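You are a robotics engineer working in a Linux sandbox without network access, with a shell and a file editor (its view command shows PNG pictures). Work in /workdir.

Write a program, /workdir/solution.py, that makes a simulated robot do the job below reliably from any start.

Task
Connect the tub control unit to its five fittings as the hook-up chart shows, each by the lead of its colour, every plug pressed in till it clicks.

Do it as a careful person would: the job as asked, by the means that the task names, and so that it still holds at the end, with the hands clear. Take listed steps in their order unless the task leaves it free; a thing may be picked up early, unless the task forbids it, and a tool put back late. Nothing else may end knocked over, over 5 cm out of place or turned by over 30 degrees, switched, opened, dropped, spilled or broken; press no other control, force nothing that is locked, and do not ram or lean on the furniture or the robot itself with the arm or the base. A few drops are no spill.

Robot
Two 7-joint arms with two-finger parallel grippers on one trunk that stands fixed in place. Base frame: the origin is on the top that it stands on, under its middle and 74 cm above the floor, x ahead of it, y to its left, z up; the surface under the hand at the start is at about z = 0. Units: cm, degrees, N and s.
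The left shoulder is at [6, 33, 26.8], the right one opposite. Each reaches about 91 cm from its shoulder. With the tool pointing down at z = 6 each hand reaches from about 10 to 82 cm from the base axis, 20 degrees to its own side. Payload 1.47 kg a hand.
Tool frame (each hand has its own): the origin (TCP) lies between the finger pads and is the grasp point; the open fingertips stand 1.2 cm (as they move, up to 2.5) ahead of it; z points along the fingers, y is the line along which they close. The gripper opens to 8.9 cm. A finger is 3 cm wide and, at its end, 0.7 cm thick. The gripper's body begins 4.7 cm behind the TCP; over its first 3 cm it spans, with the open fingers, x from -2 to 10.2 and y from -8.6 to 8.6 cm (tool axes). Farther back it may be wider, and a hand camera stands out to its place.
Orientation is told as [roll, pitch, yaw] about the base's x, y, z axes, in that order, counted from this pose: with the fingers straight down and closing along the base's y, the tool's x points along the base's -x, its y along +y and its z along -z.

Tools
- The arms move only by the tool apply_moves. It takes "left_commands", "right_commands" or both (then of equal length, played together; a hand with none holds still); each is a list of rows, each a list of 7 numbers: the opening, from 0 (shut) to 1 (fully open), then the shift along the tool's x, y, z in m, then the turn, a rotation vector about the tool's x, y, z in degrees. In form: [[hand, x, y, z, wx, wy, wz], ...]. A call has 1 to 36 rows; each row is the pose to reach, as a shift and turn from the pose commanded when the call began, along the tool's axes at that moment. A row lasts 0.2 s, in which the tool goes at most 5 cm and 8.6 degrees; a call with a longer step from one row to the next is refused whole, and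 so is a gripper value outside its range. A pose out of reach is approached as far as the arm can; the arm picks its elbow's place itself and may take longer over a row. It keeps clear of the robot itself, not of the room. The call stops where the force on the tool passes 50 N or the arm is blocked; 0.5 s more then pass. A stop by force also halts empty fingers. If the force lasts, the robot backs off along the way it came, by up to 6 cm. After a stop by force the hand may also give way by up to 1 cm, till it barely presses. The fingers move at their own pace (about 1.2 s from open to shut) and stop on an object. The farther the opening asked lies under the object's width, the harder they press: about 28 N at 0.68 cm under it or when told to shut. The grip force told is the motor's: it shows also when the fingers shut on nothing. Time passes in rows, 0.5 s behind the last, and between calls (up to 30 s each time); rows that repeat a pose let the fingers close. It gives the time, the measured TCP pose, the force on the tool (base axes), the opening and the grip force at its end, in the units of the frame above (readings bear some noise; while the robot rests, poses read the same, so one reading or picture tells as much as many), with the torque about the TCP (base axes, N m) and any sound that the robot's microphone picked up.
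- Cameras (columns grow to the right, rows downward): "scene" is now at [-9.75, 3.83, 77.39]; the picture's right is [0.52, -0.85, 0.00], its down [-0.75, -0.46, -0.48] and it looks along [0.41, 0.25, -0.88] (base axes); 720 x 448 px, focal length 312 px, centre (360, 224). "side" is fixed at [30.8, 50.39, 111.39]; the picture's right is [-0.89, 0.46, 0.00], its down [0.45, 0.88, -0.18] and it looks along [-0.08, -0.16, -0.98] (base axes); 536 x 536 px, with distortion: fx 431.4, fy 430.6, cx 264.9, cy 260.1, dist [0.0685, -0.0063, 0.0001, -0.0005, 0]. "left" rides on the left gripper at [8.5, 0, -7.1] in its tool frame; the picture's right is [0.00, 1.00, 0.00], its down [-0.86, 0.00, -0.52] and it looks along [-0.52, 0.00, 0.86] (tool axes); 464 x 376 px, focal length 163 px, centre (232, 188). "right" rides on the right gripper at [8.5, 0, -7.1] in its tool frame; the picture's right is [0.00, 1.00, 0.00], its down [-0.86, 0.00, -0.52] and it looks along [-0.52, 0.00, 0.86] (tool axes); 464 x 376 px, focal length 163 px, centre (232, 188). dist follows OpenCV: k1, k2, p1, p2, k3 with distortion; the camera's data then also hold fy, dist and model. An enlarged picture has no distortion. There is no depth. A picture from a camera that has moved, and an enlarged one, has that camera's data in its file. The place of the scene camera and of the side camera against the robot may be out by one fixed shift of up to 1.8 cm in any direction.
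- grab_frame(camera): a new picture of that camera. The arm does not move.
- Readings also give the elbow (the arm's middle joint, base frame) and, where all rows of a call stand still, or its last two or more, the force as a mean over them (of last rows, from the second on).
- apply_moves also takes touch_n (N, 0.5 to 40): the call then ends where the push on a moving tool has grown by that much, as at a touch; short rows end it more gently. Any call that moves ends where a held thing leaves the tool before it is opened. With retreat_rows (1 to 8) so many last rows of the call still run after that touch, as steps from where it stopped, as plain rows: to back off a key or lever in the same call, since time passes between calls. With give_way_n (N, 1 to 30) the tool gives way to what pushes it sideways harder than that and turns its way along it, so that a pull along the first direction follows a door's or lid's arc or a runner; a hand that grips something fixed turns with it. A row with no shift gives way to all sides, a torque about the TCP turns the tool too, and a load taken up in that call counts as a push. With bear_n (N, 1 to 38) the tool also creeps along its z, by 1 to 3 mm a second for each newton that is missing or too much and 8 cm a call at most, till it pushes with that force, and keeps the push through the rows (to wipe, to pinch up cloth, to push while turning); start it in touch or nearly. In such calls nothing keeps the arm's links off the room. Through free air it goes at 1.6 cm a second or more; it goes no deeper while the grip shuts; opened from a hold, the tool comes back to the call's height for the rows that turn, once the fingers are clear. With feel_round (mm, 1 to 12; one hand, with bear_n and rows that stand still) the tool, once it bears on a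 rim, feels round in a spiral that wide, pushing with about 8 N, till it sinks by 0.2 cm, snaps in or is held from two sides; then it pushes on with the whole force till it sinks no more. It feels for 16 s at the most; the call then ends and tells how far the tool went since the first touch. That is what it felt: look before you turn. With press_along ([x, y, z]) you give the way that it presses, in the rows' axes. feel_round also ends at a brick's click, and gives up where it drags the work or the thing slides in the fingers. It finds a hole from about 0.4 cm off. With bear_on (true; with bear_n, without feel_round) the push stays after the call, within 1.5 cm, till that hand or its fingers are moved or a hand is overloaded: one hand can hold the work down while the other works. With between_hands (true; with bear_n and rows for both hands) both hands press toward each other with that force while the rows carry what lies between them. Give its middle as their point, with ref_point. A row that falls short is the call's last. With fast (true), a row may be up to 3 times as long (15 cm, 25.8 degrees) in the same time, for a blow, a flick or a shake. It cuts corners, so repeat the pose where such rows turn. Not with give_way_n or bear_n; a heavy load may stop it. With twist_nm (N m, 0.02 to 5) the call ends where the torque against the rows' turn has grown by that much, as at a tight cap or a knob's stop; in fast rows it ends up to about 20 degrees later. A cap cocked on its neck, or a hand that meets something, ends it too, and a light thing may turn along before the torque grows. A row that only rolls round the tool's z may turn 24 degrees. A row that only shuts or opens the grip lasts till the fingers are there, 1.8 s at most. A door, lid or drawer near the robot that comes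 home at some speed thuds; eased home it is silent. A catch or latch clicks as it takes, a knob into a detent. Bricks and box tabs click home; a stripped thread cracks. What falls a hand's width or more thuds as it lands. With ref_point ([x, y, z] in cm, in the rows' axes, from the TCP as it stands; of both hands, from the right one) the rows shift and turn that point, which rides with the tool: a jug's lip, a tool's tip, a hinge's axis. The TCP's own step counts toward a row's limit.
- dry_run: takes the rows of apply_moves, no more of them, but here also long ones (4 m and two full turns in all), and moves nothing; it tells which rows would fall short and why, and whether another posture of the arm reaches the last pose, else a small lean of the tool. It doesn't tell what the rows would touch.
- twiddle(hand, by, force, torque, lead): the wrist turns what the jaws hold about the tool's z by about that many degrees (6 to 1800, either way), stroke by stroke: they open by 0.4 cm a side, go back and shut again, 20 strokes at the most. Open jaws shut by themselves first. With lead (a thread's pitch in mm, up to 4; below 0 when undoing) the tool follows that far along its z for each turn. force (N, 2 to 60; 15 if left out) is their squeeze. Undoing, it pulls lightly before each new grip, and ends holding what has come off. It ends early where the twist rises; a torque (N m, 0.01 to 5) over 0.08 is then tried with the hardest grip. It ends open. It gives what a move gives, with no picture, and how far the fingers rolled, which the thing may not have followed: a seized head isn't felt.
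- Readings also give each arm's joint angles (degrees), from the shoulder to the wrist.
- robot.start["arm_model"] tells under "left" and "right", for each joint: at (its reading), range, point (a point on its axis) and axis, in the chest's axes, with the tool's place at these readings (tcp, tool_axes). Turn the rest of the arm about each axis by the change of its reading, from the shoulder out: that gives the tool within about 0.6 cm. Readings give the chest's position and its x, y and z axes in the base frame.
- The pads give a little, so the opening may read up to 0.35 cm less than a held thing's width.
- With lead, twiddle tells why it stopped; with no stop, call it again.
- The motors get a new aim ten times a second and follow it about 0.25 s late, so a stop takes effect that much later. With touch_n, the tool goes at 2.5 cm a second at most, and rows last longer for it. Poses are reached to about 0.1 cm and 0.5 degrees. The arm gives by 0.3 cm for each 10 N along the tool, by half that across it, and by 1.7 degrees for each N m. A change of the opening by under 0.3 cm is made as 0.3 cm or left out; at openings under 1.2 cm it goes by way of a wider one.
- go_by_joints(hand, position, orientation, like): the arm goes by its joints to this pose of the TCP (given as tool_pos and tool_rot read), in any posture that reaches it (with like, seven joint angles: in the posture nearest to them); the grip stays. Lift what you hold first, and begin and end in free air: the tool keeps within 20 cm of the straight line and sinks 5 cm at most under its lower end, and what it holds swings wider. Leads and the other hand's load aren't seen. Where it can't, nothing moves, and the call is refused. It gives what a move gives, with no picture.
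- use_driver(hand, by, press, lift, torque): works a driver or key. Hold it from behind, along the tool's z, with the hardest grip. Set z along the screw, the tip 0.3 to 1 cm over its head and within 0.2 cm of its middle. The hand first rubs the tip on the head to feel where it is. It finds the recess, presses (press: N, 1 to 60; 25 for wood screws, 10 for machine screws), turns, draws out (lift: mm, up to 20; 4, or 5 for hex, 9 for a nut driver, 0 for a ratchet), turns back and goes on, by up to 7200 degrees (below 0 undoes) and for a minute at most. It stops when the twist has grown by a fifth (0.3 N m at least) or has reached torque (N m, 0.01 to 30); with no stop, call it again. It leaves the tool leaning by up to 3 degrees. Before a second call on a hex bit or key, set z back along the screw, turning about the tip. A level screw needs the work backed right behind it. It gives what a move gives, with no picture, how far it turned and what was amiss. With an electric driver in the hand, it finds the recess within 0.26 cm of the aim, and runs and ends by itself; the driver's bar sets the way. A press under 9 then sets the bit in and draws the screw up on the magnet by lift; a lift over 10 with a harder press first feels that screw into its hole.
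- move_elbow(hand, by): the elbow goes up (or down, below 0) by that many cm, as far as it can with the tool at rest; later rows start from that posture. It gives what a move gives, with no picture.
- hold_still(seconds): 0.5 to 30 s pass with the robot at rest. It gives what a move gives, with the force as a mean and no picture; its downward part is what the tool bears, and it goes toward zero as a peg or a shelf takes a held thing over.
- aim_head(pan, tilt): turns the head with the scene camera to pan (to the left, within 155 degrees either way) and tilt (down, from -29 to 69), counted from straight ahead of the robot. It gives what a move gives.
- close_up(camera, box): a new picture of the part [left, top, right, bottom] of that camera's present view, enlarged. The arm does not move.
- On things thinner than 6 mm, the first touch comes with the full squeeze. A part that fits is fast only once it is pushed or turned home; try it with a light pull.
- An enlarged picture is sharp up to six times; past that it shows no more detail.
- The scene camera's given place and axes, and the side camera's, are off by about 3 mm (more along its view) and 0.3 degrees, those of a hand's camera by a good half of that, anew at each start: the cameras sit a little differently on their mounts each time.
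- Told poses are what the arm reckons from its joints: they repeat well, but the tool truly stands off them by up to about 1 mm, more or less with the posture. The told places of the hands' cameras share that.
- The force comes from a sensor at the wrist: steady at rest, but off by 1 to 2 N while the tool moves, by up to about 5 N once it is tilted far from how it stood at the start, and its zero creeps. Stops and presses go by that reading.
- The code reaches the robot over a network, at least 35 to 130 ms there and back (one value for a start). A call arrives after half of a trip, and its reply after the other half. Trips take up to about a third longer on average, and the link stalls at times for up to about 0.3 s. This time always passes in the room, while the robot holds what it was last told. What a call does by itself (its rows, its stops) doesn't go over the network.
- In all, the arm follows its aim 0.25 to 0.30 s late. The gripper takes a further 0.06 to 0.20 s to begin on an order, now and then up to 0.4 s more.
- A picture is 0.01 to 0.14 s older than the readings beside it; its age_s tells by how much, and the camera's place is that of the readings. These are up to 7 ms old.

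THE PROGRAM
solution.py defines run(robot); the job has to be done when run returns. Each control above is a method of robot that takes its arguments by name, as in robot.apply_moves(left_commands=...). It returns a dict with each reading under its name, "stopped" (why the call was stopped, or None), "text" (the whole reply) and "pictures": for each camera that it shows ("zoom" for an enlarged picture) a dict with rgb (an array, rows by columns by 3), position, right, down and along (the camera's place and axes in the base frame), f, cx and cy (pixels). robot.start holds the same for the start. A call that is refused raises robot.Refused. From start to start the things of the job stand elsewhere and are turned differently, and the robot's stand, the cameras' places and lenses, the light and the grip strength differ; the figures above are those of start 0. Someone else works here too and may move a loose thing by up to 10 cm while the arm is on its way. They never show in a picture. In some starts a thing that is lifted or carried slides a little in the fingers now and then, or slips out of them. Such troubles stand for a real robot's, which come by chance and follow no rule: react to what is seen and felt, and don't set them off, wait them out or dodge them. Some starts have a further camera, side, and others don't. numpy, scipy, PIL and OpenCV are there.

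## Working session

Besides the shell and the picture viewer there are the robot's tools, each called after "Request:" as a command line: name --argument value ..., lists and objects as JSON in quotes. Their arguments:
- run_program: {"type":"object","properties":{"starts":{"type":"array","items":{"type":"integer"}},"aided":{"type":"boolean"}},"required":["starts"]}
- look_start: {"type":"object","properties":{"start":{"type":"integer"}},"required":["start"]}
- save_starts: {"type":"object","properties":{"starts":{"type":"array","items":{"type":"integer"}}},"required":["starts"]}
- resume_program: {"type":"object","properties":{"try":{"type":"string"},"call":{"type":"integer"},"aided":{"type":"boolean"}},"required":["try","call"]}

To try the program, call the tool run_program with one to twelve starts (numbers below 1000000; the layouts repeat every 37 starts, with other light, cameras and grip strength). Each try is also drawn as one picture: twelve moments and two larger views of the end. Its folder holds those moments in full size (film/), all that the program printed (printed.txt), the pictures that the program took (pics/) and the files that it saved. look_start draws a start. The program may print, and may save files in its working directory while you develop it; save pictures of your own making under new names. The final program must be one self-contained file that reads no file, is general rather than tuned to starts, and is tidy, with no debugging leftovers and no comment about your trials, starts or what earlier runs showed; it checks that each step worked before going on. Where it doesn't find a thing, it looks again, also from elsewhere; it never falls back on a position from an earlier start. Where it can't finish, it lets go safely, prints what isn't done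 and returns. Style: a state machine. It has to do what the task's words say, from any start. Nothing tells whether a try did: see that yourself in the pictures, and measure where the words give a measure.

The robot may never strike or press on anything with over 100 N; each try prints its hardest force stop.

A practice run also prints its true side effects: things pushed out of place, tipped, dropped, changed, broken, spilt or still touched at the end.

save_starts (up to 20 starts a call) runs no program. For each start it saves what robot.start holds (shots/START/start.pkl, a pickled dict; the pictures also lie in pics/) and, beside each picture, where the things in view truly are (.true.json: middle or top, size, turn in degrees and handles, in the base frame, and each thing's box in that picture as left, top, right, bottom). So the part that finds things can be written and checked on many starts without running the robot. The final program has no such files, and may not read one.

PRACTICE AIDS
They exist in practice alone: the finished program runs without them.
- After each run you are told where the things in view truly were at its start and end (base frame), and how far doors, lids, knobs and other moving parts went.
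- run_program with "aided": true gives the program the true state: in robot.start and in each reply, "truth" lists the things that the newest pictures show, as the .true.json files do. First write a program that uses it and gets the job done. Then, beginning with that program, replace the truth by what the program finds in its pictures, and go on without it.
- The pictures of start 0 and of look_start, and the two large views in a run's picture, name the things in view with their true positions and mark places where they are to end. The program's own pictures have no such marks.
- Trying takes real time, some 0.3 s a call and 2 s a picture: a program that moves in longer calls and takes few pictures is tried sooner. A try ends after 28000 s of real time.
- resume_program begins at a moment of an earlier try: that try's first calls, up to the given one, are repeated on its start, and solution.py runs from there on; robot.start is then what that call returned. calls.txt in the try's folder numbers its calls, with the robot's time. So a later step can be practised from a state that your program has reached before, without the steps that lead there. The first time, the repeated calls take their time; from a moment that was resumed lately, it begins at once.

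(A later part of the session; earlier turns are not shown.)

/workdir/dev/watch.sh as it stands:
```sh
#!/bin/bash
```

```bash
cd /workdir; cat dev/core.py dev/plugs.py
```

```text
import cv2
import numpy as np
from numpy.lib.stride_tricks import sliding_window_view
from scipy.optimize import least_squares, linear_sum_assignment, minimize
from scipy.spatial.transform import Rotation

# ---------------------------------------------------------------- the parts (cm, degrees)

SLOPE = 25.0            # of the board
PORT_HEIGHT = 5.4       # of the row of ports over the table
# Sockets on the board's face: to the right of port 3, and up the slope from it.
SOCKETS = {1: (-8.8, 0), 2: (-4.4, 0), 3: (0, 0), 4: (4.4, 0), 5: (8.8, 0),
           'DRAIN': (-16.7, 10.8), 'KEYPAD': (-7.8, 10.8), 'LIGHT': (1.2, 10.8),
           'LEVEL': (9.0, 10.8), 'HEAT': (16.7, 10.8)}
PIN = {'blue': 1.3, 'red': 1.0, 'yellow': 1.0, 'green': 3.0, 'orange': 3.0}
BODY, BOOT, RADIUS = 3.0, 1.2, 0.75
FLAT = 'blue'           # its plugs are oblong and go in with their wide way up the slope

UP = np.array([0.0, 0.0, 1.0])
TOOL_DOWN = np.diag([-1.0, 1.0, -1.0])
LENS = np.array([8.5, 0.0, -7.1])
FULL_OPENING = 8.88
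SWING_FILTER = np.convolve(np.ones(5), np.ones(5)) / 25
HANDS = ('left', 'right')
OTHER = {'left': 'right', 'right': 'left'}
SHOULDER = {'left': np.array([6.0, 33.0, 26.8]), 'right': np.array([6.0, -33.0, 26.8])}


# ---------------------------------------------------------------- geometry

def unit(v):
    v = np.asarray(v, float)
    return v / np.linalg.norm(v)


def across(v, axis):
    return unit(v - (np.asarray(v, float) @ axis) * axis)


def turn(axis, degrees):
    return Rotation.from_rotvec(unit(axis) * degrees, degrees=True).as_matrix()


def heading(degrees):
    return np.array([np.cos(np.radians(degrees)), np.sin(np.radians(degrees)), 0.0])


def bearing(v):
    return np.degrees(np.arctan2(v[1], v[0]))


def angle(a, b):
    return np.degrees(np.arccos(np.clip(unit(a) @ unit(b), -1, 1)))


def wrap(degrees, period=360.0):
    return (degrees + period / 2) % period - period / 2


def frame(z, x):
    z = unit(z)
    x = across(x, z)
    return np.stack([x, np.cross(z, x), z], 1)


class Pose:
    """A place p and axes R (as columns)."""

    def __init__(self, p, R):
        self.p, self.R = np.array(p, float), np.array(R, float)

    def __mul__(self, other):
        return Pose(self.at(other.p), self.R @ other.R)

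    def at(self, local):
        return self.p + np.asarray(local, float) @ self.R.T

    def local(self, point):
        return (np.asarray(point, float) - self.p) @ self.R

    def inverse(self):
        return Pose(-self.R.T @ self.p, self.R.T)

    def shifted(self, by):
        return Pose(self.p + by, self.R)

    def nudged(self, change):
        return self * Pose(change[:3], Rotation.from_rotvec(change[3:], degrees=True).as_matrix())

    x = property(lambda self: self.R[:, 0])
    y = property(lambda self: self.R[:, 1])
    z = property(lambda self: self.R[:, 2])


def apart(a, b):
    """A distance between poses in cm, with four degrees counting as one."""
    return np.linalg.norm(a.p - b.p) + np.degrees(Rotation.from_matrix(a.R.T @ b.R).magnitude()) / 4


def upright(place, camera_bearing, lean=0.0):
    """Tool pose with the camera on the given side and the fingers down, leaning toward that side."""
    side = heading(camera_bearing)
    return Pose(place, turn(np.cross(side, UP), lean) @ frame(-UP, side))


def figures_of(pose):
    """A tool pose as six figures: its place, the least turn from straight down, the camera's bearing."""
    axis = np.cross(-UP, pose.z)
    tilt = axis / max(np.linalg.norm(axis), 1e-9) * angle(-UP, pose.z)
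    return np.array([*pose.p, *tilt[:2], bearing(Rotation.from_rotvec(-tilt, degrees=True).apply(pose.x))])


def pose_of(figures):
    tilt = Rotation.from_rotvec([*figures[3:5], 0], degrees=True).as_matrix()
    return Pose(figures[:3], tilt @ upright(figures[:3], figures[5]).R)


def figures_toward(hand, start, goal):
    """The goal's figures, such that the camera doesn't turn past the shoulder, where the wrist ends."""
    end = figures_of(goal)
    out_start, out_end = (bearing(figures[:3] - SHOULDER[hand]) for figures in (start, end))
    roll = wrap(end[5] - start[5])
    if abs(roll) > 25:
        roll = wrap(end[5] - out_end) - wrap(start[5] - out_start) + wrap(out_end - out_start)
    end[5] = start[5] + roll
    return end


def viewpoint(lens, target, camera_side):
    """Tool pose that shows the target in the free part of the hand camera's picture."""
    R = frame(np.asarray(target, float) - lens, camera_side)
    return Pose(np.asarray(lens, float) - R @ LENS, R)


def board_pose(x, y, z, yaw):
    """Origin in port 3; x along the row of ports, y up the slope, z out of the face."""
    normal = UP * np.cos(np.radians(SLOPE)) - heading(yaw) * np.sin(np.radians(SLOPE))
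    return Pose([x, y, z], frame(normal, heading(yaw - 90)))


def socket_points(board):
    return board.at([[*place, 0.0] for place in SOCKETS.values()])


class Picture:
    def __init__(self, data, mount=None):
        self.rgb = data['rgb']
        self.f, self.centre = data['f'], np.array([data['cx'], data['cy']]) - 0.5
        self.told = Pose(data['position'], frame(data['along'], data['right']))
        self.pose = self.told if mount is None else self.told.nudged(mount)
        self.size = np.array(self.rgb.shape[1::-1])

    def project(self, points):
        q = self.pose.local(points)
        return self.centre + self.f * q[..., :2] / np.maximum(q[..., 2:], 0.1)

    def depth(self, point):
        return self.pose.local(point)[..., 2]

    def ray(self, pixel):
        return unit(self.pose.R @ np.append((np.asarray(pixel) - self.centre) / self.f, 1.0))

    def shows(self, points, margin=0):
        uv = self.project(points)
        return ((uv >= margin) & (uv <= self.size - 1 - margin)).all(-1)

    def sample(self, image, points):
        """Values of an image of this picture's size at a grid of points in space."""
        uv = self.project(points).astype(np.float32)
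        return cv2.remap(image, uv[..., 0], uv[..., 1], cv2.INTER_LINEAR)

    def gray(self):
        return cv2.cvtColor(self.rgb, cv2.COLOR_RGB2GRAY).astype(np.float32)


def grid(pose, half_width, half_height, step):
    """Points of a patch of a pose's x-y plane, laid out as a picture."""
    a = np.arange(-round(half_width / step), round(half_width / step) + 1) * step
    b = np.arange(-round(half_height / step), round(half_height / step) + 1) * step
    return pose.p + a[None, :, None] * pose.x + b[:, None, None] * pose.y


# ---------------------------------------------------------------- seeing the board

def search_board(picture):
    """The board's pose from the pattern of its ten sockets, or None."""
    gray = cv2.GaussianBlur(picture.gray(), (0, 0), 0.8)
    radius = 1.0 * picture.f / (picture.pose.p[2] - 7.0)
    ring = [cv2.warpAffine(gray, np.float32([[1, 0, dx], [0, 1, dy]]), gray.shape[::-1])
            for dx, dy, _ in radius * np.array([heading(a) for a in range(0, 360, 30)])]
    darkest = np.min(ring, 0)
    spots = cv2.dilate(np.clip((darkest - gray) / (darkest + 20), 0, 0.25), np.ones((3, 3), np.uint8))
    floor = grid(Pose([22, 30, 0], np.eye(3)), 14, 18, 0.2)
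    best = (0.0, None)
    for yaw in np.arange(-35, 35.1, 1.0):
        score = sum(picture.sample(spots, floor + point)
                    for point in socket_points(board_pose(0, 0, PORT_HEIGHT, yaw)))
        if score.max() > best[0]:
            x, y, _ = floor[score >= score.max()].mean(0)
            best = (score.max(), (x, y, PORT_HEIGHT, yaw))
    return best[1] if best[0] > 1.4 else None


def hole_pixel(picture, socket):
    """Pixel of the middle of the dark hole near a socket's expected pose, or None."""
    step = 0.04
    points = grid(socket, 1.8, 1.8, step)
    if not picture.shows(points[[0, 0, -1, -1], [0, -1, 0, -1]]).all():
        return None
    patch = cv2.GaussianBlur(picture.sample(picture.gray(), points), (0, 0), 1.0)
    middle = len(patch) // 2
    rows, columns = np.indices(patch.shape)
    rough = cv2.GaussianBlur(patch, (0, 0), 5.0) - cv2.GaussianBlur(patch, (0, 0), 16.0)
    rough[np.hypot(rows - middle, columns - middle) > 0.75 / step] = np.inf
    seed = np.unravel_index(rough.argmin(), rough.shape)
    off = np.hypot(rows - seed[0], columns - seed[1]) * step
    dark, light = np.median(patch[off < 0.15]), np.percentile(patch[(off > 0.6) & (off < 1.0)], 65)
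    labels = cv2.connectedComponents((patch < (dark + light) / 2).astype(np.uint8))[1]
    hole = labels == labels[seed]
    if light - dark < 25 or not labels[seed] or not 0.2 < hole.sum() * step ** 2 < 1.8:
        return None
    centre = points[hole].mean(0)
    if np.linalg.norm(points[hole] - centre, axis=1).max() > 1.05:
        return None
    return picture.project(centre)


def fit_board(guess, sightings):
    """Fits the board's pose and both hand cameras' mounting errors to the holes seen.

    A sighting is (hand, picture, index of the socket, pixel). Gives the board's figures,
    the mounts and the miss of each sighting in cm.
    """
    def misses(state):
        points = socket_points(board_pose(*state[:4]))
        mounts = dict(zip(HANDS, state[4:].reshape(2, 6)))
        out = []
        for hand, picture, index, pixel in sightings:
            q = picture.told.nudged(mounts[hand]).local(points[index])
            out.append(q[:2] - (pixel - picture.centre) / picture.f * q[2])
        return np.array(out)

    def residuals(state):
        miss = misses(state).ravel() / 0.04
        return np.concatenate([miss / (1 + (miss / 3) ** 2) ** 0.25, state[4:] / 0.25,
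                               [(state[2] - PORT_HEIGHT) / 0.5]])

    state = least_squares(residuals, np.append(guess, np.zeros(12))).x
    return state[:4], dict(zip(HANDS, state[4:].reshape(2, 6))), np.linalg.norm(misses(state), axis=1)
from core import *

# ---------------------------------------------------------------- seeing plugs

# Each lead's colour as a range of hue (degrees), a least saturation and a least chroma:
# as a rule, where it shines and, if that differs, deep in the shade.
SHADES = {'red': ((-20, 11, 0.5, 0.04), (-20, 11, 0.4, 0.018)),
          'orange': ((11, 28, 0.6, 0.04), (11, 28, 0.52, 0.018), (-2, 28, 0.74, 0.04)),
          'yellow': ((37, 62, 0.55, 0.04), (37, 62, 0.45, 0.018), (24, 62, 0.66, 0.04)),
          'green': ((80, 170, 0.25, 0.04), (80, 170, 0.15, 0.018)),
          'blue': ((200, 260, 0.33, 0.04), (200, 260, 0.14, 0.018))}


def colour_mask(picture, colour, shade=0):
    low, high, saturation, chroma = SHADES[colour][shade]
    smooth = cv2.GaussianBlur(picture.rgb.astype(np.float32) / 255, (0, 0), 0.5 + picture.f / 1500)
    hue, sat, value = cv2.split(cv2.cvtColor(smooth, cv2.COLOR_RGB2HSV))
    return (((hue - low) % 360 < high - low) & (sat > saturation) & (value * sat > chroma)).astype(np.uint8)


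def plug_stencil(direction, step):
    """Weights that answer to a plug's body and boot with nothing of its colour around."""
    points = grid(Pose([0, 0, 0], np.eye(3)), 3.2, 3.2, step)
    along, aside = points @ heading(direction), np.abs(points @ heading(direction + 90))
    zones = [((np.abs(along) < 1.4) & (aside < 0.62), 0.8),
             ((along < -1.5) & (along > -2.9) & (aside < 0.2), 0.2),
             ((np.abs(along) < 1.5) & (aside > 1.0) & (aside < 1.4), -0.4),
             ((along > 1.75) & (along < 2.4) & (aside < 0.8), -0.25),
             ((along < -1.9) & (along > -2.9) & (aside > 0.6) & (aside < 1.1), -0.25)]
    return sum(zone * weight / zone.sum() for zone, weight in zones).astype(np.float32)


def spot_plugs(picture, mask, plane, half_width, half_height, directions, step=0.15):
    """Plug-shaped patches on a plane, best first: (score, the body's middle, the tip's direction)."""
    points = grid(plane, half_width, half_height, step)
    flat = picture.sample(mask.astype(np.float32), points)
    scores = np.array([cv2.filter2D(flat, -1, plug_stencil(d, step), borderType=cv2.BORDER_CONSTANT)
                       for d in directions])
    best, found = scores.max(0), []
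    while best.max() > 0.5 and len(found) < 12:
        at = np.unravel_index(best.argmax(), best.shape)
        found.append((best[at], points[at], plane.R @ heading(directions[scores[:, at[0], at[1]].argmax()])))
        best[np.linalg.norm(points - points[at], axis=-1) < 1.6] = 0
    return found


def plug_pose(middle, axis, wide):
    """A plug's pose: origin in the body's front face, z to the tip, y the wide way."""
    axis = unit(axis)
    return Pose(middle + axis * BODY / 2, frame(axis, np.cross(wide, axis)))


def middle_of(plug):
    return plug.at([0, 0, -BODY / 2])


def plug_shape(colour):
    """Corner points of a plug's body and of its boot."""
    ring = np.array([heading(a) for a in range(0, 360, 10)])
    if colour == FLAT:
        edge = 0.21
        core = np.array([[x * (RADIUS - edge), y * (0.83 - edge), z]
                         for x in (-1, 1) for y in (-1, 1) for z in (-edge, edge - BODY)])
        ball = np.array([unit(v) for v in np.indices((3, 3, 3)).reshape(3, -1).T - 1 if v.any()])
        body = (core[:, None] + edge * ball).reshape(-1, 3)
    else:
        body = np.concatenate([ring * radius - UP * back for radius, back in
                               ((0.63, 0), (RADIUS, 0.12), (RADIUS, BODY - 0.12), (0.63, BODY))])
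    return body, np.concatenate([ring * 0.47 - UP * BODY, ring * 0.28 - UP * (BODY + BOOT)])


def outline_distance(corners, pixels):
    """Distance of pixels outside (below 0: inside) the convex outline of some corners."""
    hull = corners[cv2.convexHull(corners.astype(np.float32), returnPoints=False)[:, 0]]
    edges = np.roll(hull, -1, 0) - hull
    normals = edges[:, ::-1] * [1, -1] / np.maximum(np.linalg.norm(edges, axis=1, keepdims=True), 1e-9)
    return (pixels @ normals.T - (hull * normals).sum(1)).max(1)


def outline_misses(picture, pixels, plug, shape):
    parts = [outline_distance(picture.project(plug.at(part)), pixels) for part in shape]
    return (np.min(parts, 0) + 0.5) * picture.depth(plug.p) / picture.f


def outline_pixels(picture, mask, plug, shape, reach):
    """Edge pixels of a colour's patches near a plug's expected outline."""
    contours = cv2.findContours(mask, cv2.RETR_EXTERNAL, cv2.CHAIN_APPROX_NONE)[0]
    pixels = np.concatenate([c[:, 0] for c in contours if len(c) > 20] + [np.zeros((0, 2))]).astype(float)
    pixels = pixels[((pixels > 0) & (pixels < picture.size - 1)).all(1)]
    pixels = pixels[np.abs(outline_misses(picture, pixels, plug, shape)) < reach]
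    return pixels[::max(1, len(pixels) // 200)]


def overlap(picture, mask, plug, shape):
    """How well a colour's patch and a plug's outline cover each other, from 0 to 1."""
    drawn = np.zeros_like(mask)
    for part in shape:
        hull = cv2.convexHull(picture.project(plug.at(part)).astype(np.float32))
        cv2.fillConvexPoly(drawn, np.int32(hull * 16), 1, shift=4)
    near = cv2.distanceTransform(1 - drawn, cv2.DIST_L2, 3) < 0.4 * picture.f / picture.depth(plug.p)
    return (drawn & mask).sum() / max(((drawn | mask) * near).sum(), 1)


def fit_plug(colour, pictures, guess, leeway):
    """The plug pose whose outline fits the pictures, and how well it does in the worst of them.

    leeway: how far the guess may be off, along and about its own axes.
    """
    return max((fit_outline(plug_shape(colour), [(picture, colour_mask(picture, colour, shade)) for picture in pictures],
                            guess, leeway) for shade in range(len(SHADES[colour]))), key=lambda fit: fit[1])


def fit_outline(shape, views, guess, leeway):
    middle = Pose([0, 0, -BODY / 2], np.eye(3))
    leeway, change = np.array(leeway, float), np.zeros(6)

    def posed(state):
        return (guess * middle).nudged(state * leeway) * middle.inverse()

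    def residuals(state, edges, scale):
        plug, out = posed(state), [state * 0.1]
        for picture, pixels in edges:
            miss = outline_misses(picture, pixels, plug, shape) / scale
            out.append(np.sign(miss) * np.sqrt(np.log1p(miss ** 2) * 10 / len(pixels)))
        return np.concatenate(out)

    for reach, scale in ((0.8, 0.25), (0.4, 0.08), (0.2, 0.03)):
        edges = [(picture, outline_pixels(picture, mask, posed(change), shape, reach)) for picture, mask in views]
        if min(len(pixels) for _, pixels in edges) < 20:
            return guess, 0.0
        change = least_squares(residuals, change, max_nfev=25, ftol=1e-4, args=(edges, scale)).x
    plug = posed(change)
    return plug, min(overlap(picture, mask, plug, shape) for picture, mask in views)


def crossing(first, second):
    """The point on the first of two rays (origin, direction) that is nearest to the second."""
    lengths = np.linalg.lstsq(np.stack([first[1], -second[1]], 1), second[0] - first[0], rcond=None)[0]
    return first[0] + lengths[0] * first[1]


def around(point, reach):
    """The corners of a cube about a point."""
    return point + reach * (np.indices((2, 2, 2)).reshape(3, -1).T * 2 - 1)
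```

```bash
cd /workdir; sort -k2 -n dev/watch.txt | tail -3; head -3 dev/watch.txt; cat dev/watch.sh; free -m; cat dev/lg.sh; grep -n "Setback" runs/029_start36/log.txt runs/029_start1/log.txt runs/029_start33/log.txt runs/029_start14/log.txt | cut -c1-200 | head -60
```

```text
08:29:36 1309 2675 0.28
08:30:36 1309 2674 0.10
08:31:36 1318 2665 0.15
07:45:35 354 3630 0.61
07:46:35 346 3638 0.26
07:47:35 1062 2922 0.56
#!/bin/bash
               total        used        free      shared  buff/cache   available
Mem:            3984         370        3176          13         674        3613
Swap:              0           0           0
#!/bin/bash
# lg.sh run from to [width]
awk -v a=$2 -v b=$3 '{ if ($1 ~ /^[0-9]+$/) n=$1; if (n>=a && n<=b) print }' /workdir/runs/$1/log.txt | grep -v "close_up\|grab_frame\|move_elbow" | sed 's/apply_moves/mv/; s/, /,/g; s/  */ /g; s/stopped in row.*changed by as much.*/TOUCH/; s/ hand out of reach,approached as far as the arm can//' | cut -c1-${4:-170}
```

```bash
cd /workdir; for s in 36 1 33 14; do echo == $s; grep -E "# \[|SETBACK" runs/029_start$s/log.txt | sed 's/   # //' | tr '\n' ';' | sed 's/ r[0-9]*\]/]/g' | cut -c1-3000; echo; done; grep -n "stopped" runs/029_start36/log.txt | grep -v "changed by as much" | cut -c1-300
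```

```text
== 36
[0 t0] survey ;[20 t25] read_chart ;[23 t29] pick red;[35 t51] take red;[53 t80] let_hang red;[58 t101] take red;[74 t119] plug_port red;[99 t169] plug_fitting red;[114 t209] recover red;[114 t209] pick blue;[127 t233] take blue;[150 t270] let_hang blue;[155 t291] take blue;[176 t316] plug_port blue;[202 t367] plug_fitting blue;[229 t415] recover blue;[229 t415] pick orange;[244 t445] take orange;[261 t468] let_hang orange;[267 t492] take orange;[282 t509] plug_port orange;SETBACK the plug did not click;[317 t590] recover orange;[317 t590] let_hang orange;[324 t615] take orange;SETBACK the plug hangs awkwardly;[335 t624] recover orange;[335 t624] take orange;[354 t649] plug_port orange;[382 t708] plug_fitting orange;[407 t752] recover orange;[407 t752] pick green;[421 t778] take green;[438 t802] let_hang green;[443 t823] take green;[458 t839] plug_port green;[486 t893] plug_fitting green;[509 t935] recover green;[509 t935] pick yellow;[522 t959] take yellow;SETBACK the hanging plug did not come to rest;[556 t1017] recover yellow;[556 t1017] take yellow;SETBACK the hanging plug did not come to rest;[587 t1057] recover yellow;[587 t1057] take yellow;SETBACK the plug does not sit right in the fingers;[607 t1078] recover yellow;[609 t1081] take yellow;SETBACK the plug does not sit right in the fingers;[627 t1104] recover yellow;[629 t1108] take yellow;SETBACK the hanging plug did not come to rest;[663 t1156] recover yellow;[666 t1186] pick yellow;[680 t1214] take yellow;[697 t1237] let_hang yellow;[703 t1260] take yellow;SETBACK the hanging plug did not come to rest;[734 t1303] recover yellow;[734 t1303] take yellow;SETBACK the hanging plug did not come to rest;[765 t1343] recover yellow;[765 t1343] take yellow;SETBACK the plug does not sit right in the fingers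;[805 t1389] recover yellow;[807 t1392] take yellow;SETBACK the plug does not sit right in the fingers;[830 t1422] recover yellow;[832 t1425] take yellow;[870 t1473] plug_port yellow;[896 t1525] plug_fitting yellow;[925 t1578] recover yellow;[925 t1578] give_up yellow;[925 t1578] finish ;

== 1
[0 t0] survey ;[20 t24] read_chart ;[23 t28] pick red;[35 t54] take red;[53 t83] let_hang red;[58 t103] take red;[74 t121] plug_port red;[98 t170] plug_fitting red;[120 t210] recover red;[120 t210] pick blue;[133 t235] take blue;[156 t269] let_hang blue;[161 t290] take blue;[187 t321] plug_port blue;[215 t373] plug_fitting blue;[246 t432] recover blue;[246 t432] pick orange;[260 t457] take orange;[277 t481] let_hang orange;[282 t502] take orange;[297 t521] plug_port orange;[325 t575] plug_fitting orange;[348 t616] recover orange;[348 t616] pick green;[362 t642] take green;[379 t667] let_hang green;[384 t687] take green;[399 t703] plug_port green;SETBACK the plug did not click;[436 t782] recover green;[436 t782] let_hang green;[443 t807] take green;SETBACK the plug hangs awkwardly;[453 t817] recover green;[453 t817] take green;SETBACK the plug hangs awkwardly;[473 t833] recover green;[473 t833] take green;[493 t862] plug_port green;[521 t916] plug_fitting green;[547 t960] recover green;[547 t960] pick yellow;[560 t984] take yellow;[578 t1012] let_hang yellow;[583 t1032] take yellow;[599 t1051] plug_port yellow;[625 t1100] plug_fitting yellow;[650 t1150] recover yellow;[650 t1150] finish ;

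== 33
[0 t0] survey ;[20 t24] read_chart ;[23 t29] pick red;[35 t52] take red;[53 t81] let_hang red;[58 t102] take red;[74 t120] plug_port red;[99 t170] plug_fitting red;[126 t216] recover red;[126 t216] pick blue;[139 t242] take blue;[162 t278] let_hang blue;[167 t298] take blue;[193 t330] plug_port blue;[218 t377] plug_fitting blue;[245 t425] recover blue;[245 t425] pick orange;[260 t454] take orange;[277 t477] let_hang orange;[283 t501] take orange;[298 t518] plug_port orange;SETBACK the plug did not click;[337 t603] recover orange;[337 t603] let_hang orange;[344 t628] take orange;SETBACK the plug hangs awkwardly;[354 t637] recover orange;[354 t637] take orange;[375 t662] plug_port orange;[404 t718] plug_fitting orange;[427 t760] recover orange;[427 t760] pick green;[441 t785] take green;[459 t813] let_hang green;[464 t834] take green;[479 t850] plug_port green;[508 t905] plug_fitting green;[536 t951] recover green;[536 t951] pick yellow;[549 t977] take yellow;[567 t1006] let_hang yellow;[572 t1027] take yellow;[588 t1045] plug_port yellow;[613 t1094] plug_fitting yellow;[635 t1134] recover yellow;[635 t1134] finish ;

== 14
[0 t0] survey ;[20 t26] read_chart ;[23 t30] pick red;[35 t56] take red;[53 t86] let_hang red;[58 t108] take red;[74 t126] plug_port red;[99 t176] plug_fitting red;[125 t224] recover red;[125 t224] pick blue;[138 t249] take blue;[161 t286] let_hang blue;[166 t308] take blue;[187 t333] plug_port blue;[213 t386] plug_fitting blue;[240 t447] recover blue;[240 t447] pick orange;[255 t477] take orange;[272 t501] let_hang orange;[278 t525] take orange;[293 t542] plug_port orange;[320 t600] plug_fitting orange;[342 t642] recover orange;[342 t642] pick green;[356 t670] take green;[373 t694] let_hang green;[378 t715] take green;[393 t732] plug_port green;[421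 t791] plug_fitting green;[445 t835] recover green;[445 t835] pick yellow;[458 t861] take yellow;SETBACK the plug does not sit right in the fingers;[476 t891] recover yellow;[478 t895] take yellow;[496 t919] let_hang yellow;[501 t940] take yellow;[516 t958] plug_port yellow;[541 t1008] plug_fitting yellow;[570 t1063] recover yellow;[570 t1063] finish ;

134:108 apply_moves t191.7 | r n10 p[29.15, 46.11, 13.35] F[-2.3, -1.2, 6.5] w1.48 q[67, 61, 10, 53, 2, 33, 120] the right tool went since the first touch: [0.31, -0.12, -0.64] heard: snap stopped in row 10 (right hand): it sank and bears again, or is held from two sides; the commanded pose is now t
376:300 apply_moves t568.0 | l n10 p[17.65, 21.07, 7.84] F[-3.3, 0.1, 5.4] w1.48 q[46, -27, 10, 168, -3, 61, 27] the left tool went since the first touch: [-0.18, 0.01, -3.13] stopped in row 10 (left hand): it sank and bears again, or is held from two sides; the commanded pose is now the measured on
385:309 apply_moves t578.8 | l n3 p[17.88, 21.09, 7.31] F[-17.0, 0.7, 30.1] w1.48 q[45, -25, 10, 168, -4, 60, 27] stops so far: 1, the hardest at 68 N stopped in row 3 (left hand): the force on the tool passed its limit at 68 N (the readings are from after the stop); the commanded pose is now the me
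467:369 apply_moves t678.2 | l n10 p[19.17, 20.91, 9.67] F[0.1, 1.4, 3.7] w1.48 q[47, -29, 1, 165, -5, 65, 24] the left tool went since the first touch: [0.38, 0.03, -0.7] stops so far: 1, the hardest at 68 N stopped in row 10 (left hand): it sank and bears again, or is held from two sides; the comm
1102:905 apply_moves t1544.2 | r n10 p[29.08, 28.41, 14.05] F[-2.2, -2.2, 7.1] w1.48 q[45, 42, 27, 79, -1, 59, 77] the right tool went since the first touch: [0.06, -0.29, 0.02] stops so far: 1, the hardest at 68 N stopped in row 10 (right hand): it sank and bears again, or is held from two sides; t
```

```bash
cd /workdir; dev/lg.sh 029_start36 290 324 200; echo; dev/lg.sh 029_start1 408 440 200
```

```text
 # fit 62 check_hold orange q0.92 mid [20.43 5.34 20.5 ] ax [-0.01 0.01 -1. ] wide -150 d [-0.2 -0.01 0.05] [-0. -1. -0.] TRUE-mine [0.25 0.06 0. ] yaw -178.0 tilt 0 (mine 1)
 # fit 63 check_hold orange q0.69 mid [20.58 5.02 21.34] ax [-0.02 0.04 -1. ] wide -150 d [0.15 0.02 0.21] [ 0. -2. 0.] TRUE-mine [-0.04 0.04 0.84] yaw -178.0 tilt 0 (mine 2)
 # fit 64 check_hold orange q0.92 mid [20.43 5.35 20.5 ] ax [-0.01 0.01 -1. ] wide -150 d [-0.21 -0.01 -0.95] [-0. -1. -0.] TRUE-mine [ 0.26 0.06 -0. ] yaw -178.0 tilt 0 (mine 1)
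 # fit 65 check_hold orange q0.91 mid [17.62 21.52 15.4 ] ax [ 0.27 -0.02 -0.96] wide -120 d [-0.8 -0.03 0.09] [1. 3. 0.] TRUE-mine [0.31 0.05 0. ] yaw 127.0 tilt 12 (mine 16)
 # fit 66 check_hold orange q0.72 mid [19.22 20.41 16.43] ax [ 0.22 -0.01 -0.97] wide -120 d [1.31 0.01 0.45] [-0. 0. -0.] TRUE-mine [-1.75 -0.01 0.62] yaw 127.0 tilt 12 (mine 13)
 # fit 67 check_hold orange q0.91 mid [17.61 21.52 15.4 ] ax [ 0.27 -0.02 -0.96] wide -120 d [-0.8 -0.03 -0.91] [ 1. 3. -0.] TRUE-mine [0.32 0.04 0. ] yaw 127.0 tilt 12 (mine 16)
292 mv t526.4 | l n9 p[17.0,21.48,11.87] F[-0.2,0.2,-0.7] w1.48 q[47,-37,4,166,-1,72,25] 
293 mv t527.8 | l n4 p[17.88,20.92,12.26] F[0.1,0.2,-0.4] w1.48 q[46,-35,4,165,-2,72,25] 
294 mv t529.5 | l n5 p[18.02,20.87,11.96] F[0.0,0.2,-0.5] w1.48 q[46,-34,4,165,-2,71,24] 
295 mv t531.0 | l n15 p[18.24,20.89,11.33] F[-0.1,0.2,0.1] w1.48 q[46,-33,4,165,-2,69,24] TOUCH
296 hold_still t532.1 
297 mv t549.3 | l n10 p[17.84,21.11,11.0] F[-3.0,0.1,6.8] w1.48 q[45,-34,5,166,-1,69,23] the left tool went since the first touch: [-0.45,0.24,-0.37]
298 hold_still t550.4 
299 mv t551.6 | l n3 p[17.84,21.07,10.99] F[-6.2,-2.2,13.7] w1.48 q[45,-34,5,166,-1,69,24] 
300 mv t568.0 | l n10 p[17.65,21.07,7.84] F[-3.3,0.1,5.4] w1.48 q[46,-27,10,168,-3,61,27] the left tool went since the first touch: [-0.18,0.01,-3.13] stopped in row 10 (left hand): it sank and bears 
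301 hold_still t569.0 
302 mv t570.3 | l n3 p[17.66,21.08,7.85] F[-4.8,0.0,7.0] w1.48 q[45,-27,10,168,-3,61,27] 
303 mv t571.5 | l n3 p[17.66,21.04,7.84] F[-7.1,2.7,14.3] w1.48 q[45,-26,10,168,-3,61,28] 
304 mv t572.8 | l n3 p[17.67,21.04,7.85] F[-10.5,1.2,17.7] w1.48 q[45,-26,10,168,-3,61,27] 
305 mv t574.0 | l n3 p[17.69,21.04,7.85] F[-15.3,0.9,24.6] w1.48 q[45,-26,10,168,-3,61,27] 
306 mv t575.2 | l n3 p[17.7,21.01,7.86] F[-17.6,3.1,34.2] w1.48 q[45,-26,10,167,-3,62,27] 
307 mv t576.5 | l n3 p[17.83,21.05,7.55] F[-15.0,1.3,28.5] w1.48 q[45,-26,10,168,-4,60,27] 
308 mv t577.7 | l n3 p[17.83,21.04,7.54] F[-17.0,1.4,33.7] w1.48 q[45,-26,10,168,-4,60,27] 
309 mv t578.8 | l n3 p[17.88,21.09,7.31] F[-17.0,0.7,30.1] w1.48 q[45,-25,10,168,-4,60,27] stops so far: 1,the hardest at 68 N stopped in row 3 (left hand): the force on the tool passed its limit at 6
310 mv t580.0 | l n3 p[17.88,21.09,7.31] F[-1.7,2.1,7.3] w1.48 q[45,-25,10,168,-4,60,27] stops so far: 1,the hardest at 68 N
311 mv t581.2 | l n3 p[17.91,21.09,7.31] F[-9.5,0.5,14.7] w1.48 q[45,-25,9,168,-4,60,26] stops so far: 1,the hardest at 68 N
312 mv t582.5 | l n3 p[17.92,21.09,7.3] F[-11.6,2.2,21.6] w1.48 q[45,-25,9,168,-4,60,26] stops so far: 1,the hardest at 68 N
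313 mv t583.7 | l n3 p[17.93,21.09,7.3] F[-15.6,2.4,28.6] w1.48 q[45,-24,9,168,-4,60,26] stops so far: 1,the hardest at 68 N
314 mv t584.9 | l n3 p[17.72,21.24,7.2] F[-0.2,0.3,1.2] w1.48 q[45,-25,10,168,-3,60,27] stops so far: 1,the hardest at 68 N
315 mv t588.1 | l n13 p[15.61,21.21,11.91] F[0.1,0.2,-0.3] w1.48 q[48,-38,11,167,0,74,27] stops so far: 1,the hardest at 68 N
316 mv t590.0 | l n6 p[18.31,20.93,17.57] F[-0.1,0.2,-0.2] w1.48 q[43,-30,0,153,1,87,14] stops so far: 1,the hardest at 68 N
 # fit 68 check_hold orange q0.90 mid [17.4 21.67 16.07] ax [ 0.15 0.05 -0.99] wide -120 d [-0.84 -0.02 -0.61] [ 0. -5. 0.] TRUE-mine [0.2 0.01 0. ] yaw 127.0 tilt 7 (mine 9)
 # fit 69 check_hold orange q0.89 mid [17.53 21.57 16.15] ax [ 0.15 0.05 -0.99] wide -120 d [-0.67 -0. 0.34] [ 0. -5. 0.] TRUE-mine [ 0.03 -0. 0.06] yaw 127.0 tilt 7 (mine 9)
 # fit 70 check_hold orange q0.90 mid [17.4 21.67 16.07] ax [ 0.15 0.05 -0.99] wide -120 d [-0.84 -0.02 -1.61] [ 0. -5. 0.] TRUE-mine [0.2 0.01 0. ] yaw 127.0 tilt 7 (mine 9)
 # SETBACK the plug did not click
 # [317 t590 r1750] recover orange
 # [317 t590 r1750] let_hang orange
318 mv t593.8 | l n12 p[34.58,19.39,29.4] F[-0.2,0.3,0.0] w1.48 q[28,-3,-16,112,17,107,26] | r n12 p[36.36,-0.35,29.39] F[0.5,0.1,0.2] w1.48 q[30,-6,-2,119,41,76,70] stops so far: 1,the hardest at 68 
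319 mv t595.8 | l n7 p[34.6,5.12,29.38] F[-0.4,0.2,-0.4] w1.48 q[34,6,-7,102,27,102,41] | r n7 p[36.25,-14.37,29.34] F[0.5,-0.2,0.2] w1.48 q[21,-14,-12,126,33,87,58] stops so far: 1,the hardest at 68 
320 mv t600.1 | l n18 p[35.85,-2.12,27.49] F[-0.4,0.2,-0.3] w1.48 q[37,16,-4,93,30,99,46] | r n18 p[43.53,-17.97,46.0] F[0.4,-0.5,-0.1] w1.48 q[24,-18,6,100,-14,89,64] stops so far: 1,the hardest at 6
321 mv t601.7 | l n2 p[35.85,-2.12,27.49] F[-0.4,0.3,-0.2] w4.97 q[37,16,-4,93,30,99,46] stops so far: 1,the hardest at 68 N
322 mv t603.4 | l n5 p[34.53,5.65,32.48] F[-0.8,0.8,-0.1] w4.97 q[33,5,-7,99,27,107,42] stops so far: 1,the hardest at 68 N
324 hold_still t614.9 stops so far: 1,the hardest at 68 N
 # [324 t615 r1840] take orange

 # fit 86 check_hold green q0.94 mid [18.34 30.06 15.33] ax [ 0.33 -0.03 -0.94] wide -100 d [0.07 0.05 0.31] [-0. 7. 0.] TRUE-mine [-0.04 -0.05 -0.03] yaw -21.0 tilt 19 (mine 19)
 # fit 87 check_hold green q0.63 mid [18.92 29.96 16.51] ax [ 0.19 0. -0.98] wide -100 d [0.89 0. 0.29] [ 0. -2. -0.] TRUE-mine [-0.7 -0.01 1.01] yaw -21.0 tilt 19 (mine 11)
 # fit 88 check_hold green q0.94 mid [18.34 30.06 15.33] ax [ 0.33 -0.03 -0.94] wide -100 d [ 0.06 0.05 -0.68] [-0. 7. 0.] TRUE-mine [-0.04 -0.05 -0.04] yaw -21.0 tilt 19 (mine 20)
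409 mv t718.0 | l n8 p[17.01,30.05,12.0] F[0.1,-0.3,-0.1] w1.49 q[22,-63,-5,177,-5,82,14] 
410 mv t719.4 | l n4 p[17.85,30.0,12.46] F[0.4,-0.4,-0.0] w1.49 q[22,-60,-5,175,-6,80,14] 
411 mv t721.1 | l n5 p[17.95,29.89,12.21] F[0.3,-0.3,-0.1] w1.49 q[22,-59,-5,175,-6,79,13] 
412 mv t722.6 | l n15 p[18.3,29.94,11.59] F[0.4,-0.7,0.6] w1.49 q[22,-56,-6,176,-6,77,13] TOUCH
413 hold_still t723.7 
414 mv t740.9 | l n10 p[17.86,30.03,11.15] F[-2.9,-0.8,7.2] w1.49 q[21,-59,-6,177,-6,77,12] the left tool went since the first touch: [-0.43,0.14,-0.42]
415 hold_still t741.9 
416 mv t743.1 | l n3 p[17.85,30.0,11.15] F[-5.8,-3.0,11.6] w1.49 q[21,-59,-5,177,-6,77,12] 
417 mv t744.3 | l n3 p[17.87,29.98,11.16] F[-12.5,-1.5,19.9] w1.49 q[21,-58,-5,177,-6,77,12] 
418 mv t761.0 | l n10 p[17.78,29.51,10.8] F[-3.3,-0.5,7.3] w1.49 q[22,-59,-4,178,-4,76,13] the left tool went since the first touch: [-0.08,-0.49,-0.38]
419 hold_still t762.1 
420 mv t763.4 | l n3 p[17.7,29.52,10.61] F[-9.2,1.5,13.6] w1.49 q[22,-58,-4,178,-4,76,13] 
421 mv t764.5 | l n3 p[17.53,29.6,10.19] F[-16.4,0.3,16.1] w1.49 q[21,-57,-4,178,-4,75,13] 
422 mv t765.7 | l n3 p[17.43,29.62,9.7] F[-17.6,0.8,14.1] w1.49 q[21,-56,-4,179,-4,74,13] 
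423 mv t766.9 | l n3 p[17.42,29.67,9.31] F[-18.2,-0.4,14.6] w1.49 q[21,-56,-4,179,-4,73,13] 
424 mv t768.1 | l n3 p[17.51,29.67,8.91] F[-16.9,0.9,14.4] w1.49 q[21,-55,-4,180,-4,72,13] 
425 mv t769.2 | l n3 p[17.51,29.67,8.64] F[-15.9,1.0,12.6] w1.49 q[21,-55,-4,180,-4,71,13] 
426 mv t770.4 | l n3 p[17.49,29.68,8.42] F[-13.3,1.4,11.7] w1.49 q[21,-55,-4,181,-5,70,13] 
427 mv t771.6 | l n3 p[17.48,29.7,8.11] F[-12.0,1.1,10.5] w1.49 q[21,-55,-4,181,-5,69,13] 
428 mv t772.8 | l n3 p[17.5,29.74,7.92] F[-10.5,-0.7,9.6] w1.44 q[21,-55,-4,181,-5,69,13] 
429 mv t773.9 | l n3 p[17.53,29.74,7.67] F[-9.4,3.0,9.5] w1.49 q[26,-54,-13,181,-12,69,18] 
430 mv t775.1 | l n3 p[17.56,29.75,7.45] F[-8.4,0.8,9.4] w1.44 q[32,-55,-21,181,-18,69,23] 
431 mv t776.3 | l n3 p[17.59,29.74,7.22] F[-7.6,1.1,8.9] w1.44 q[34,-56,-25,181,-21,69,25] 
432 mv t777.4 | l n3 p[17.55,29.83,7.33] F[1.2,-0.2,0.3] w1.44 q[35,-56,-26,181,-23,70,26] 
433 mv t779.6 | l n13 p[16.37,29.76,10.23] F[6.7,-3.4,-4.1] w1.44 q[36,-67,-22,180,-18,82,26] left: row 8 (row 8: the arm would meet the robot's body; short by 0.5 cm and 0.0 degrees)
434 hold_still t780.7 
435 mv t782.5 | l n6 p[18.25,29.97,17.84] F[-0.0,-0.0,0.3] w1.44 q[43,-48,-26,160,-12,94,22] 
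 # fit 89 check_hold green q0.51 mid [18.64 29.97 16.09] ax [ 0.23 0. -0.97] wide -100 d [ 0.6 0.01 -0.4 ] [ 0. 2. -0.] TRUE-mine [ 0.08 -0.05 -1. ] yaw -73.0 tilt 84 (mine 13)
 # fit 90 check_hold green q0.73 mid [17.78 30.11 16.23] ax [ 0.98 -0.17 -0.11] wide -100 d [-0.22 0.01 0.28] [ 0. 72. -0.] TRUE-mine [ 0.07 -0.05 0.02] yaw -73.0 tilt 84 (mine 84)
 # fit 91 check_hold green q0.54 mid [19.17 29.86 16.3 ] ax [ 0.79 -0.12 -0.6 ] wide -100 d [ 1.18 0.01 -1.5 ] [-0. 42. 0.] TRUE-mine [-0.37 -0.05 -1.23] yaw -73.0 tilt 84 (mine 53)
 # SETBACK the plug did not click
 # [436 t782 r2240] recover green
 # [436 t782 r2240] let_hang green
437 mv t785.3 | l n9 p[34.51,28.25,29.45] F[0.0,0.0,0.5] w1.44 q[44,-7,-42,113,8,110,19] | r n9 p[36.34,8.5,29.39] F[-0.1,-0.3,-0.7] w1.49 q[23,3,15,110,42,70,77] 
438 mv t787.9 | l n10 p[34.55,5.15,29.36] F[0.1,-0.6,0.2] w1.44 q[53,7,-27,102,28,103,39] | r n10 p[36.32,-14.42,29.36] F[-0.1,-0.7,-0.8] w1.49 q[9,-14,-1,126,35,89,56] 
439 mv t792.5 | l n20 p[31.87,-10.16,27.45] F[-0.0,0.0,0.3] w1.44 q[63,21,-24,88,40,98,50] | r n20 p[39.58,-25.92,45.91] F[-0.3,-0.1,-0.2] w1.49 q[5,-31,11,111,-8,88,50] 
440 mv t794.1 | l n2 p[31.9,-10.19,27.46] F[-0.2,-0.1,0.2] w5.04 q[63,21,-24,88,40,98,50] 
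```

```bash
cd /workdir; cat dev/press.py; python3 dev/press.py 029 | cut -c1-220 | grep -E "orange|green" | head -60
```

```text
import sys,re,glob,numpy as np
sys.path.insert(0,'/workdir/dev')
from job import *
B=board_pose(20.55,30,5.4,0)
NAME={'red':(2,'DRAIN'),'blue':(1,'KEYPAD'),'green':(3,'LEVEL'),'orange':(5,'HEAT'),'yellow':(4,'LIGHT')}
for r in sorted(sum((glob.glob('/workdir/runs/'+a+'*') for a in sys.argv[1:]),[])):
    st=None; seq=[]
    def flush():
        global seq
        if seq: print(r.split('/')[-1][4:].ljust(8),st[0][5:8],st[1][:3],' '.join(seq))
        seq=[]
    on=False
    for l in open(r+'/log.txt'):
        m=re.match(r'\s+# \[.*\] (\w+) ?(\w*)',l)
        if m: flush(); st=(m[1],m[2]); on=False; F0=None; continue
        if not st or st[0] not in('plug_port','plug_fitting'): continue
        m=re.match(r'\d+ apply_moves \S+ \| (\w) n(\d+) p(\[.*?\]) F(\[.*?\]) w(\S+) q\[.*?\]([^|]*)$',l)
        if not m: continue
        p,F=np.array(eval(m[3])),np.array(eval(m[4]))
        name=NAME[st[1]][st[0]=='plug_fitting']; S=Pose(B.at([*SOCKETS[name],0]),B.R)
        h=S.local(p)[2]-3.37
        if float(m[5])>2: on=False; continue
        if m[2]=='5' and h<PIN[st[1]]+0.8 and not seq: on=True; F0=F; continue
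        if on:
            f=(F-F0)@S.R
            seq.append('%.1f:%.0f'%(h,f[2])+('/%.0f'%np.hypot(*f[:2]) if np.hypot(*f[:2])>4 else '')+('R' if m[2]=='10' else '')+('*' if 'heard' in m[6] else ''))
    flush()
```

```bash
cd /workdir; python3 dev/press.py 029 | cut -c1-200 | grep -E " ora | gre " | sort -k3,3 -k2,2
```

```text
start1   fit gre 1.9:-2 2.0:4 1.7:6 1.4:6 1.3:10 1.2:15 1.1:19/6 0.7:17 0.6:17 0.3:17 0.2:17* 0.2:8/5 0.2:5/5 0.2:3/5
start8   fit gre 1.7:0 1.7:4 1.3:6 1.1:7 1.0:11 0.9:15/5 0.9:17/5 0.7:16 0.5:15 0.3:15 0.1:15 -0.1:15* -0.1:8 -0.1:5/6
start1   por gre 2.3:-1 2.2:12 2.2:23 2.0:30 1.3:16 1.0:17 0.6:14 0.3:13 0.1:13* 0.1:0
start8   por gre 1.0:-3 1.0:8 0.9:9 0.7:9 0.5:9 0.3:9 0.0:9* 0.0:0
start14  fit gre 1.7:-3 1.8:3 1.4:3 1.1:5 1.0:8 0.8:9 0.6:9 0.4:10 0.2:9 0.1:9* 0.0:5 0.0:2
start15  fit gre 2.0:-1 2.0:4 1.6:4 1.4:4 1.3:9/4 1.2:12/4 0.8:12 0.7:12 0.5:12 0.4:13 0.2:14* 0.2:9 0.2:5 0.2:2
start17  fit gre 2.0:-0 2.0:5 1.6:6 1.3:5 1.3:9 1.1:14/4 1.1:18/5 0.6:15 0.4:15 0.2:15* 0.2:7 0.2:4/4
start22  fit gre 1.9:-1 1.8:6/5 1.5:5 1.2:5 1.1:9 1.0:13/5 0.9:17/4 0.9:19 0.5:17 0.4:17 0.2:16 0.0:17* 0.0:9/4 0.0:5/6
start24  fit gre 1.1:0 1.1:4 1.0:8 0.8:10 0.7:9 0.5:9 0.3:9 0.1:9 -0.0:9* -0.0:5
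start27  fit gre 1.8:-1 1.9:5 1.6:5 1.3:6 1.2:10 1.1:13/4 0.7:14 0.6:13 0.4:13 0.2:13* 0.2:6 0.2:4
start33  fit gre 2.7:-0 2.6:1 2.3:0 2.0:2 1.8:5 1.4:4 1.2:7 1.1:12 0.9:14 0.7:13 0.5:13 0.3:13 0.2:13 0.0:14* 0.0:9 0.0:5
start36  fit gre 1.6:-3 1.6:3 1.3:4 1.1:8 0.9:9 0.7:9 0.5:10 0.3:9 0.1:9* 0.1:6 0.1:3
start14  por gre 2.8:0 1.2:4R 1.1:13 1.0:21 0.6:21 0.4:19 0.2:19 -0.0:19* -0.0:0
start15  por gre 1.9:-0 1.6:3 1.3:3 1.1:11 0.8:12 0.5:11 0.3:10 0.1:10* 0.1:3
start17  por gre 1.9:-0 1.7:6 1.3:5 1.2:10 1.0:19 0.6:15 0.4:16 0.2:16 -0.0:17* -0.0:1
start22  por gre 2.8:0 2.7:1 2.5:1 2.1:1 1.9:4 1.5:6 1.2:7 1.0:17 0.8:18 0.5:18 0.3:17 0.1:14* 0.1:1
start24  por gre 1.7:-3 1.5:1 1.2:4 1.0:8 0.7:9 0.4:9 0.2:6 0.0:9* 0.1:0
start27  por gre 1.9:-3 1.7:5 1.4:4 1.2:10 0.9:16 0.8:16 0.5:16 0.4:17 0.3:17 0.0:18* 0.0:0
start33  por gre 1.9:-1 1.8:8 1.4:5 1.2:11 1.0:18 0.8:18 0.6:16 0.4:16 0.2:16 -0.0:16* 0.0:-0
start36  por gre 1.7:-4 1.6:4 1.2:5 1.0:12 0.8:12 0.6:12 0.5:12 0.2:12 0.1:12* 0.1:2
start1   fit ora 1.7:-3 1.7:5 1.3:4 1.1:9 0.9:13 0.9:17/6 0.7:11 0.5:12 0.2:11 0.0:11* 0.0:5
start8   fit ora 2.8:0 1.7:4R 1.7:7 1.4:6 1.2:9 1.1:14/4 1.0:19/5 0.9:22/5 0.6:15 0.4:15 0.1:15 -0.1:16* -0.1:7 -0.1:5
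start1   por ora 1.9:-1 1.6:3 1.2:4 1.1:9 0.7:12 0.6:12 0.3:11 0.1:11 -0.0:12* -0.0:4
start8   por ora 1.8:-2 1.7:5 1.4:6 1.1:9 1.1:21 0.6:15 0.4:14 0.2:14 -0.0:14* -0.0:2
start14  fit ora 1.8:-1 1.7:3 1.4:3 1.2:7 1.0:11 0.8:9 0.5:9 0.3:9 0.1:9* 0.1:5
start15  fit ora 1.9:-1 1.9:5 1.5:4 1.2:6 1.1:11 1.0:15 0.5:11 0.4:12 0.2:11 0.0:12* 0.0:6 0.0:3
start17  fit ora 1.8:-3 1.7:3 1.5:4 1.3:6 1.1:11 0.8:12 0.7:12 0.5:12 0.3:12 0.1:12* 0.1:7 0.1:3
start22  fit ora 1.8:1 1.8:7 1.4:5 1.2:7 1.1:14/4 1.0:20/6 0.7:18 0.5:16 0.3:17 0.1:16 -0.1:17* -0.1:7 -0.1:3/5
start24  fit ora 2.8:1 0.9:6R 0.9:6 0.9:7 0.8:10 0.6:9 0.4:9 0.3:10 0.0:10 -0.1:10* -0.1:5
start27  fit ora 1.7:-3 1.7:4 1.4:4 1.2:7 1.0:10/4 0.9:11 0.7:11 0.6:11 0.3:11 0.2:11* 0.2:4
start33  fit ora 1.1:-1 1.1:5 1.0:9 0.8:10 0.7:11 0.5:11 0.3:11 0.3:13 0.0:12* 0.0:6 0.0:4
start36  fit ora 2.8:0 2.6:0 2.2:0 2.0:2 1.7:4 1.3:3 1.2:8 1.0:12 0.8:10 0.6:10 0.4:10 0.2:10* 0.2:4
start14  por ora 3.0:1 1.1:5R 1.0:13 0.7:14 0.5:11 0.3:11 0.0:11* 0.1:2
start15  por ora 3.1:0 1.3:5R 1.3:12 1.1:20 0.7:18 0.5:18 0.4:18 0.1:17* 0.1:-0
start17  por ora 2.7:0 2.6:0 2.3:0 1.9:2 1.6:6 1.3:6 1.1:13 1.0:19 0.5:17 0.4:17 0.2:17 -0.0:17* -0.0:3
start22  por ora 1.8:-6 1.7:6 1.4:6 1.2:12 1.0:20 0.7:19 0.5:19 0.2:18 0.1:17* 0.1:3
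start24  por ora 1.8:-2 1.7:6 1.4:6 1.1:11 1.0:18 0.6:16 0.4:17 0.3:17 0.1:17* 0.1:-0
start27  por ora 3.0:1 1.1:6R 1.1:13 0.7:14 0.5:12 0.3:12 0.1:12* 0.1:2
start33  por ora 1.8:-2 1.7:7 1.3:6 1.1:10 1.0:18 0.9:22 0.5:17 0.4:17 0.2:17 -0.1:17* -0.1:-0
start33  por ora 3.0:1 2.8:8R 2.8:15 2.0:8R 1.7:0 1.4:3 1.0:5/4 0.9:4 0.7:6/5 0.5:5 0.3:8/6 0.1:8/6 -0.0:12/5 -0.0:19/4 -0.0:24 -0.2:27 -0.3:29 -0.4:31 -0.5:37 -0.5:42 -0.5:4 4.4:0 8.7:1
start36  por ora 2.9:1 1.1:4R 1.0:12 0.9:12 0.6:11 0.4:11 0.3:11 0.0:12* 0.0:0
start36  por ora 3.0:1 2.9:8R 2.8:15 0.1:7R 0.1:9 0.1:16 0.1:21 0.1:29 0.1:39 -0.3:33 -0.3:38 -0.5:35 -0.5:8 -0.5:18 -0.5:25 -0.5:33 -0.5:2 4.6:0 8.6:0
```

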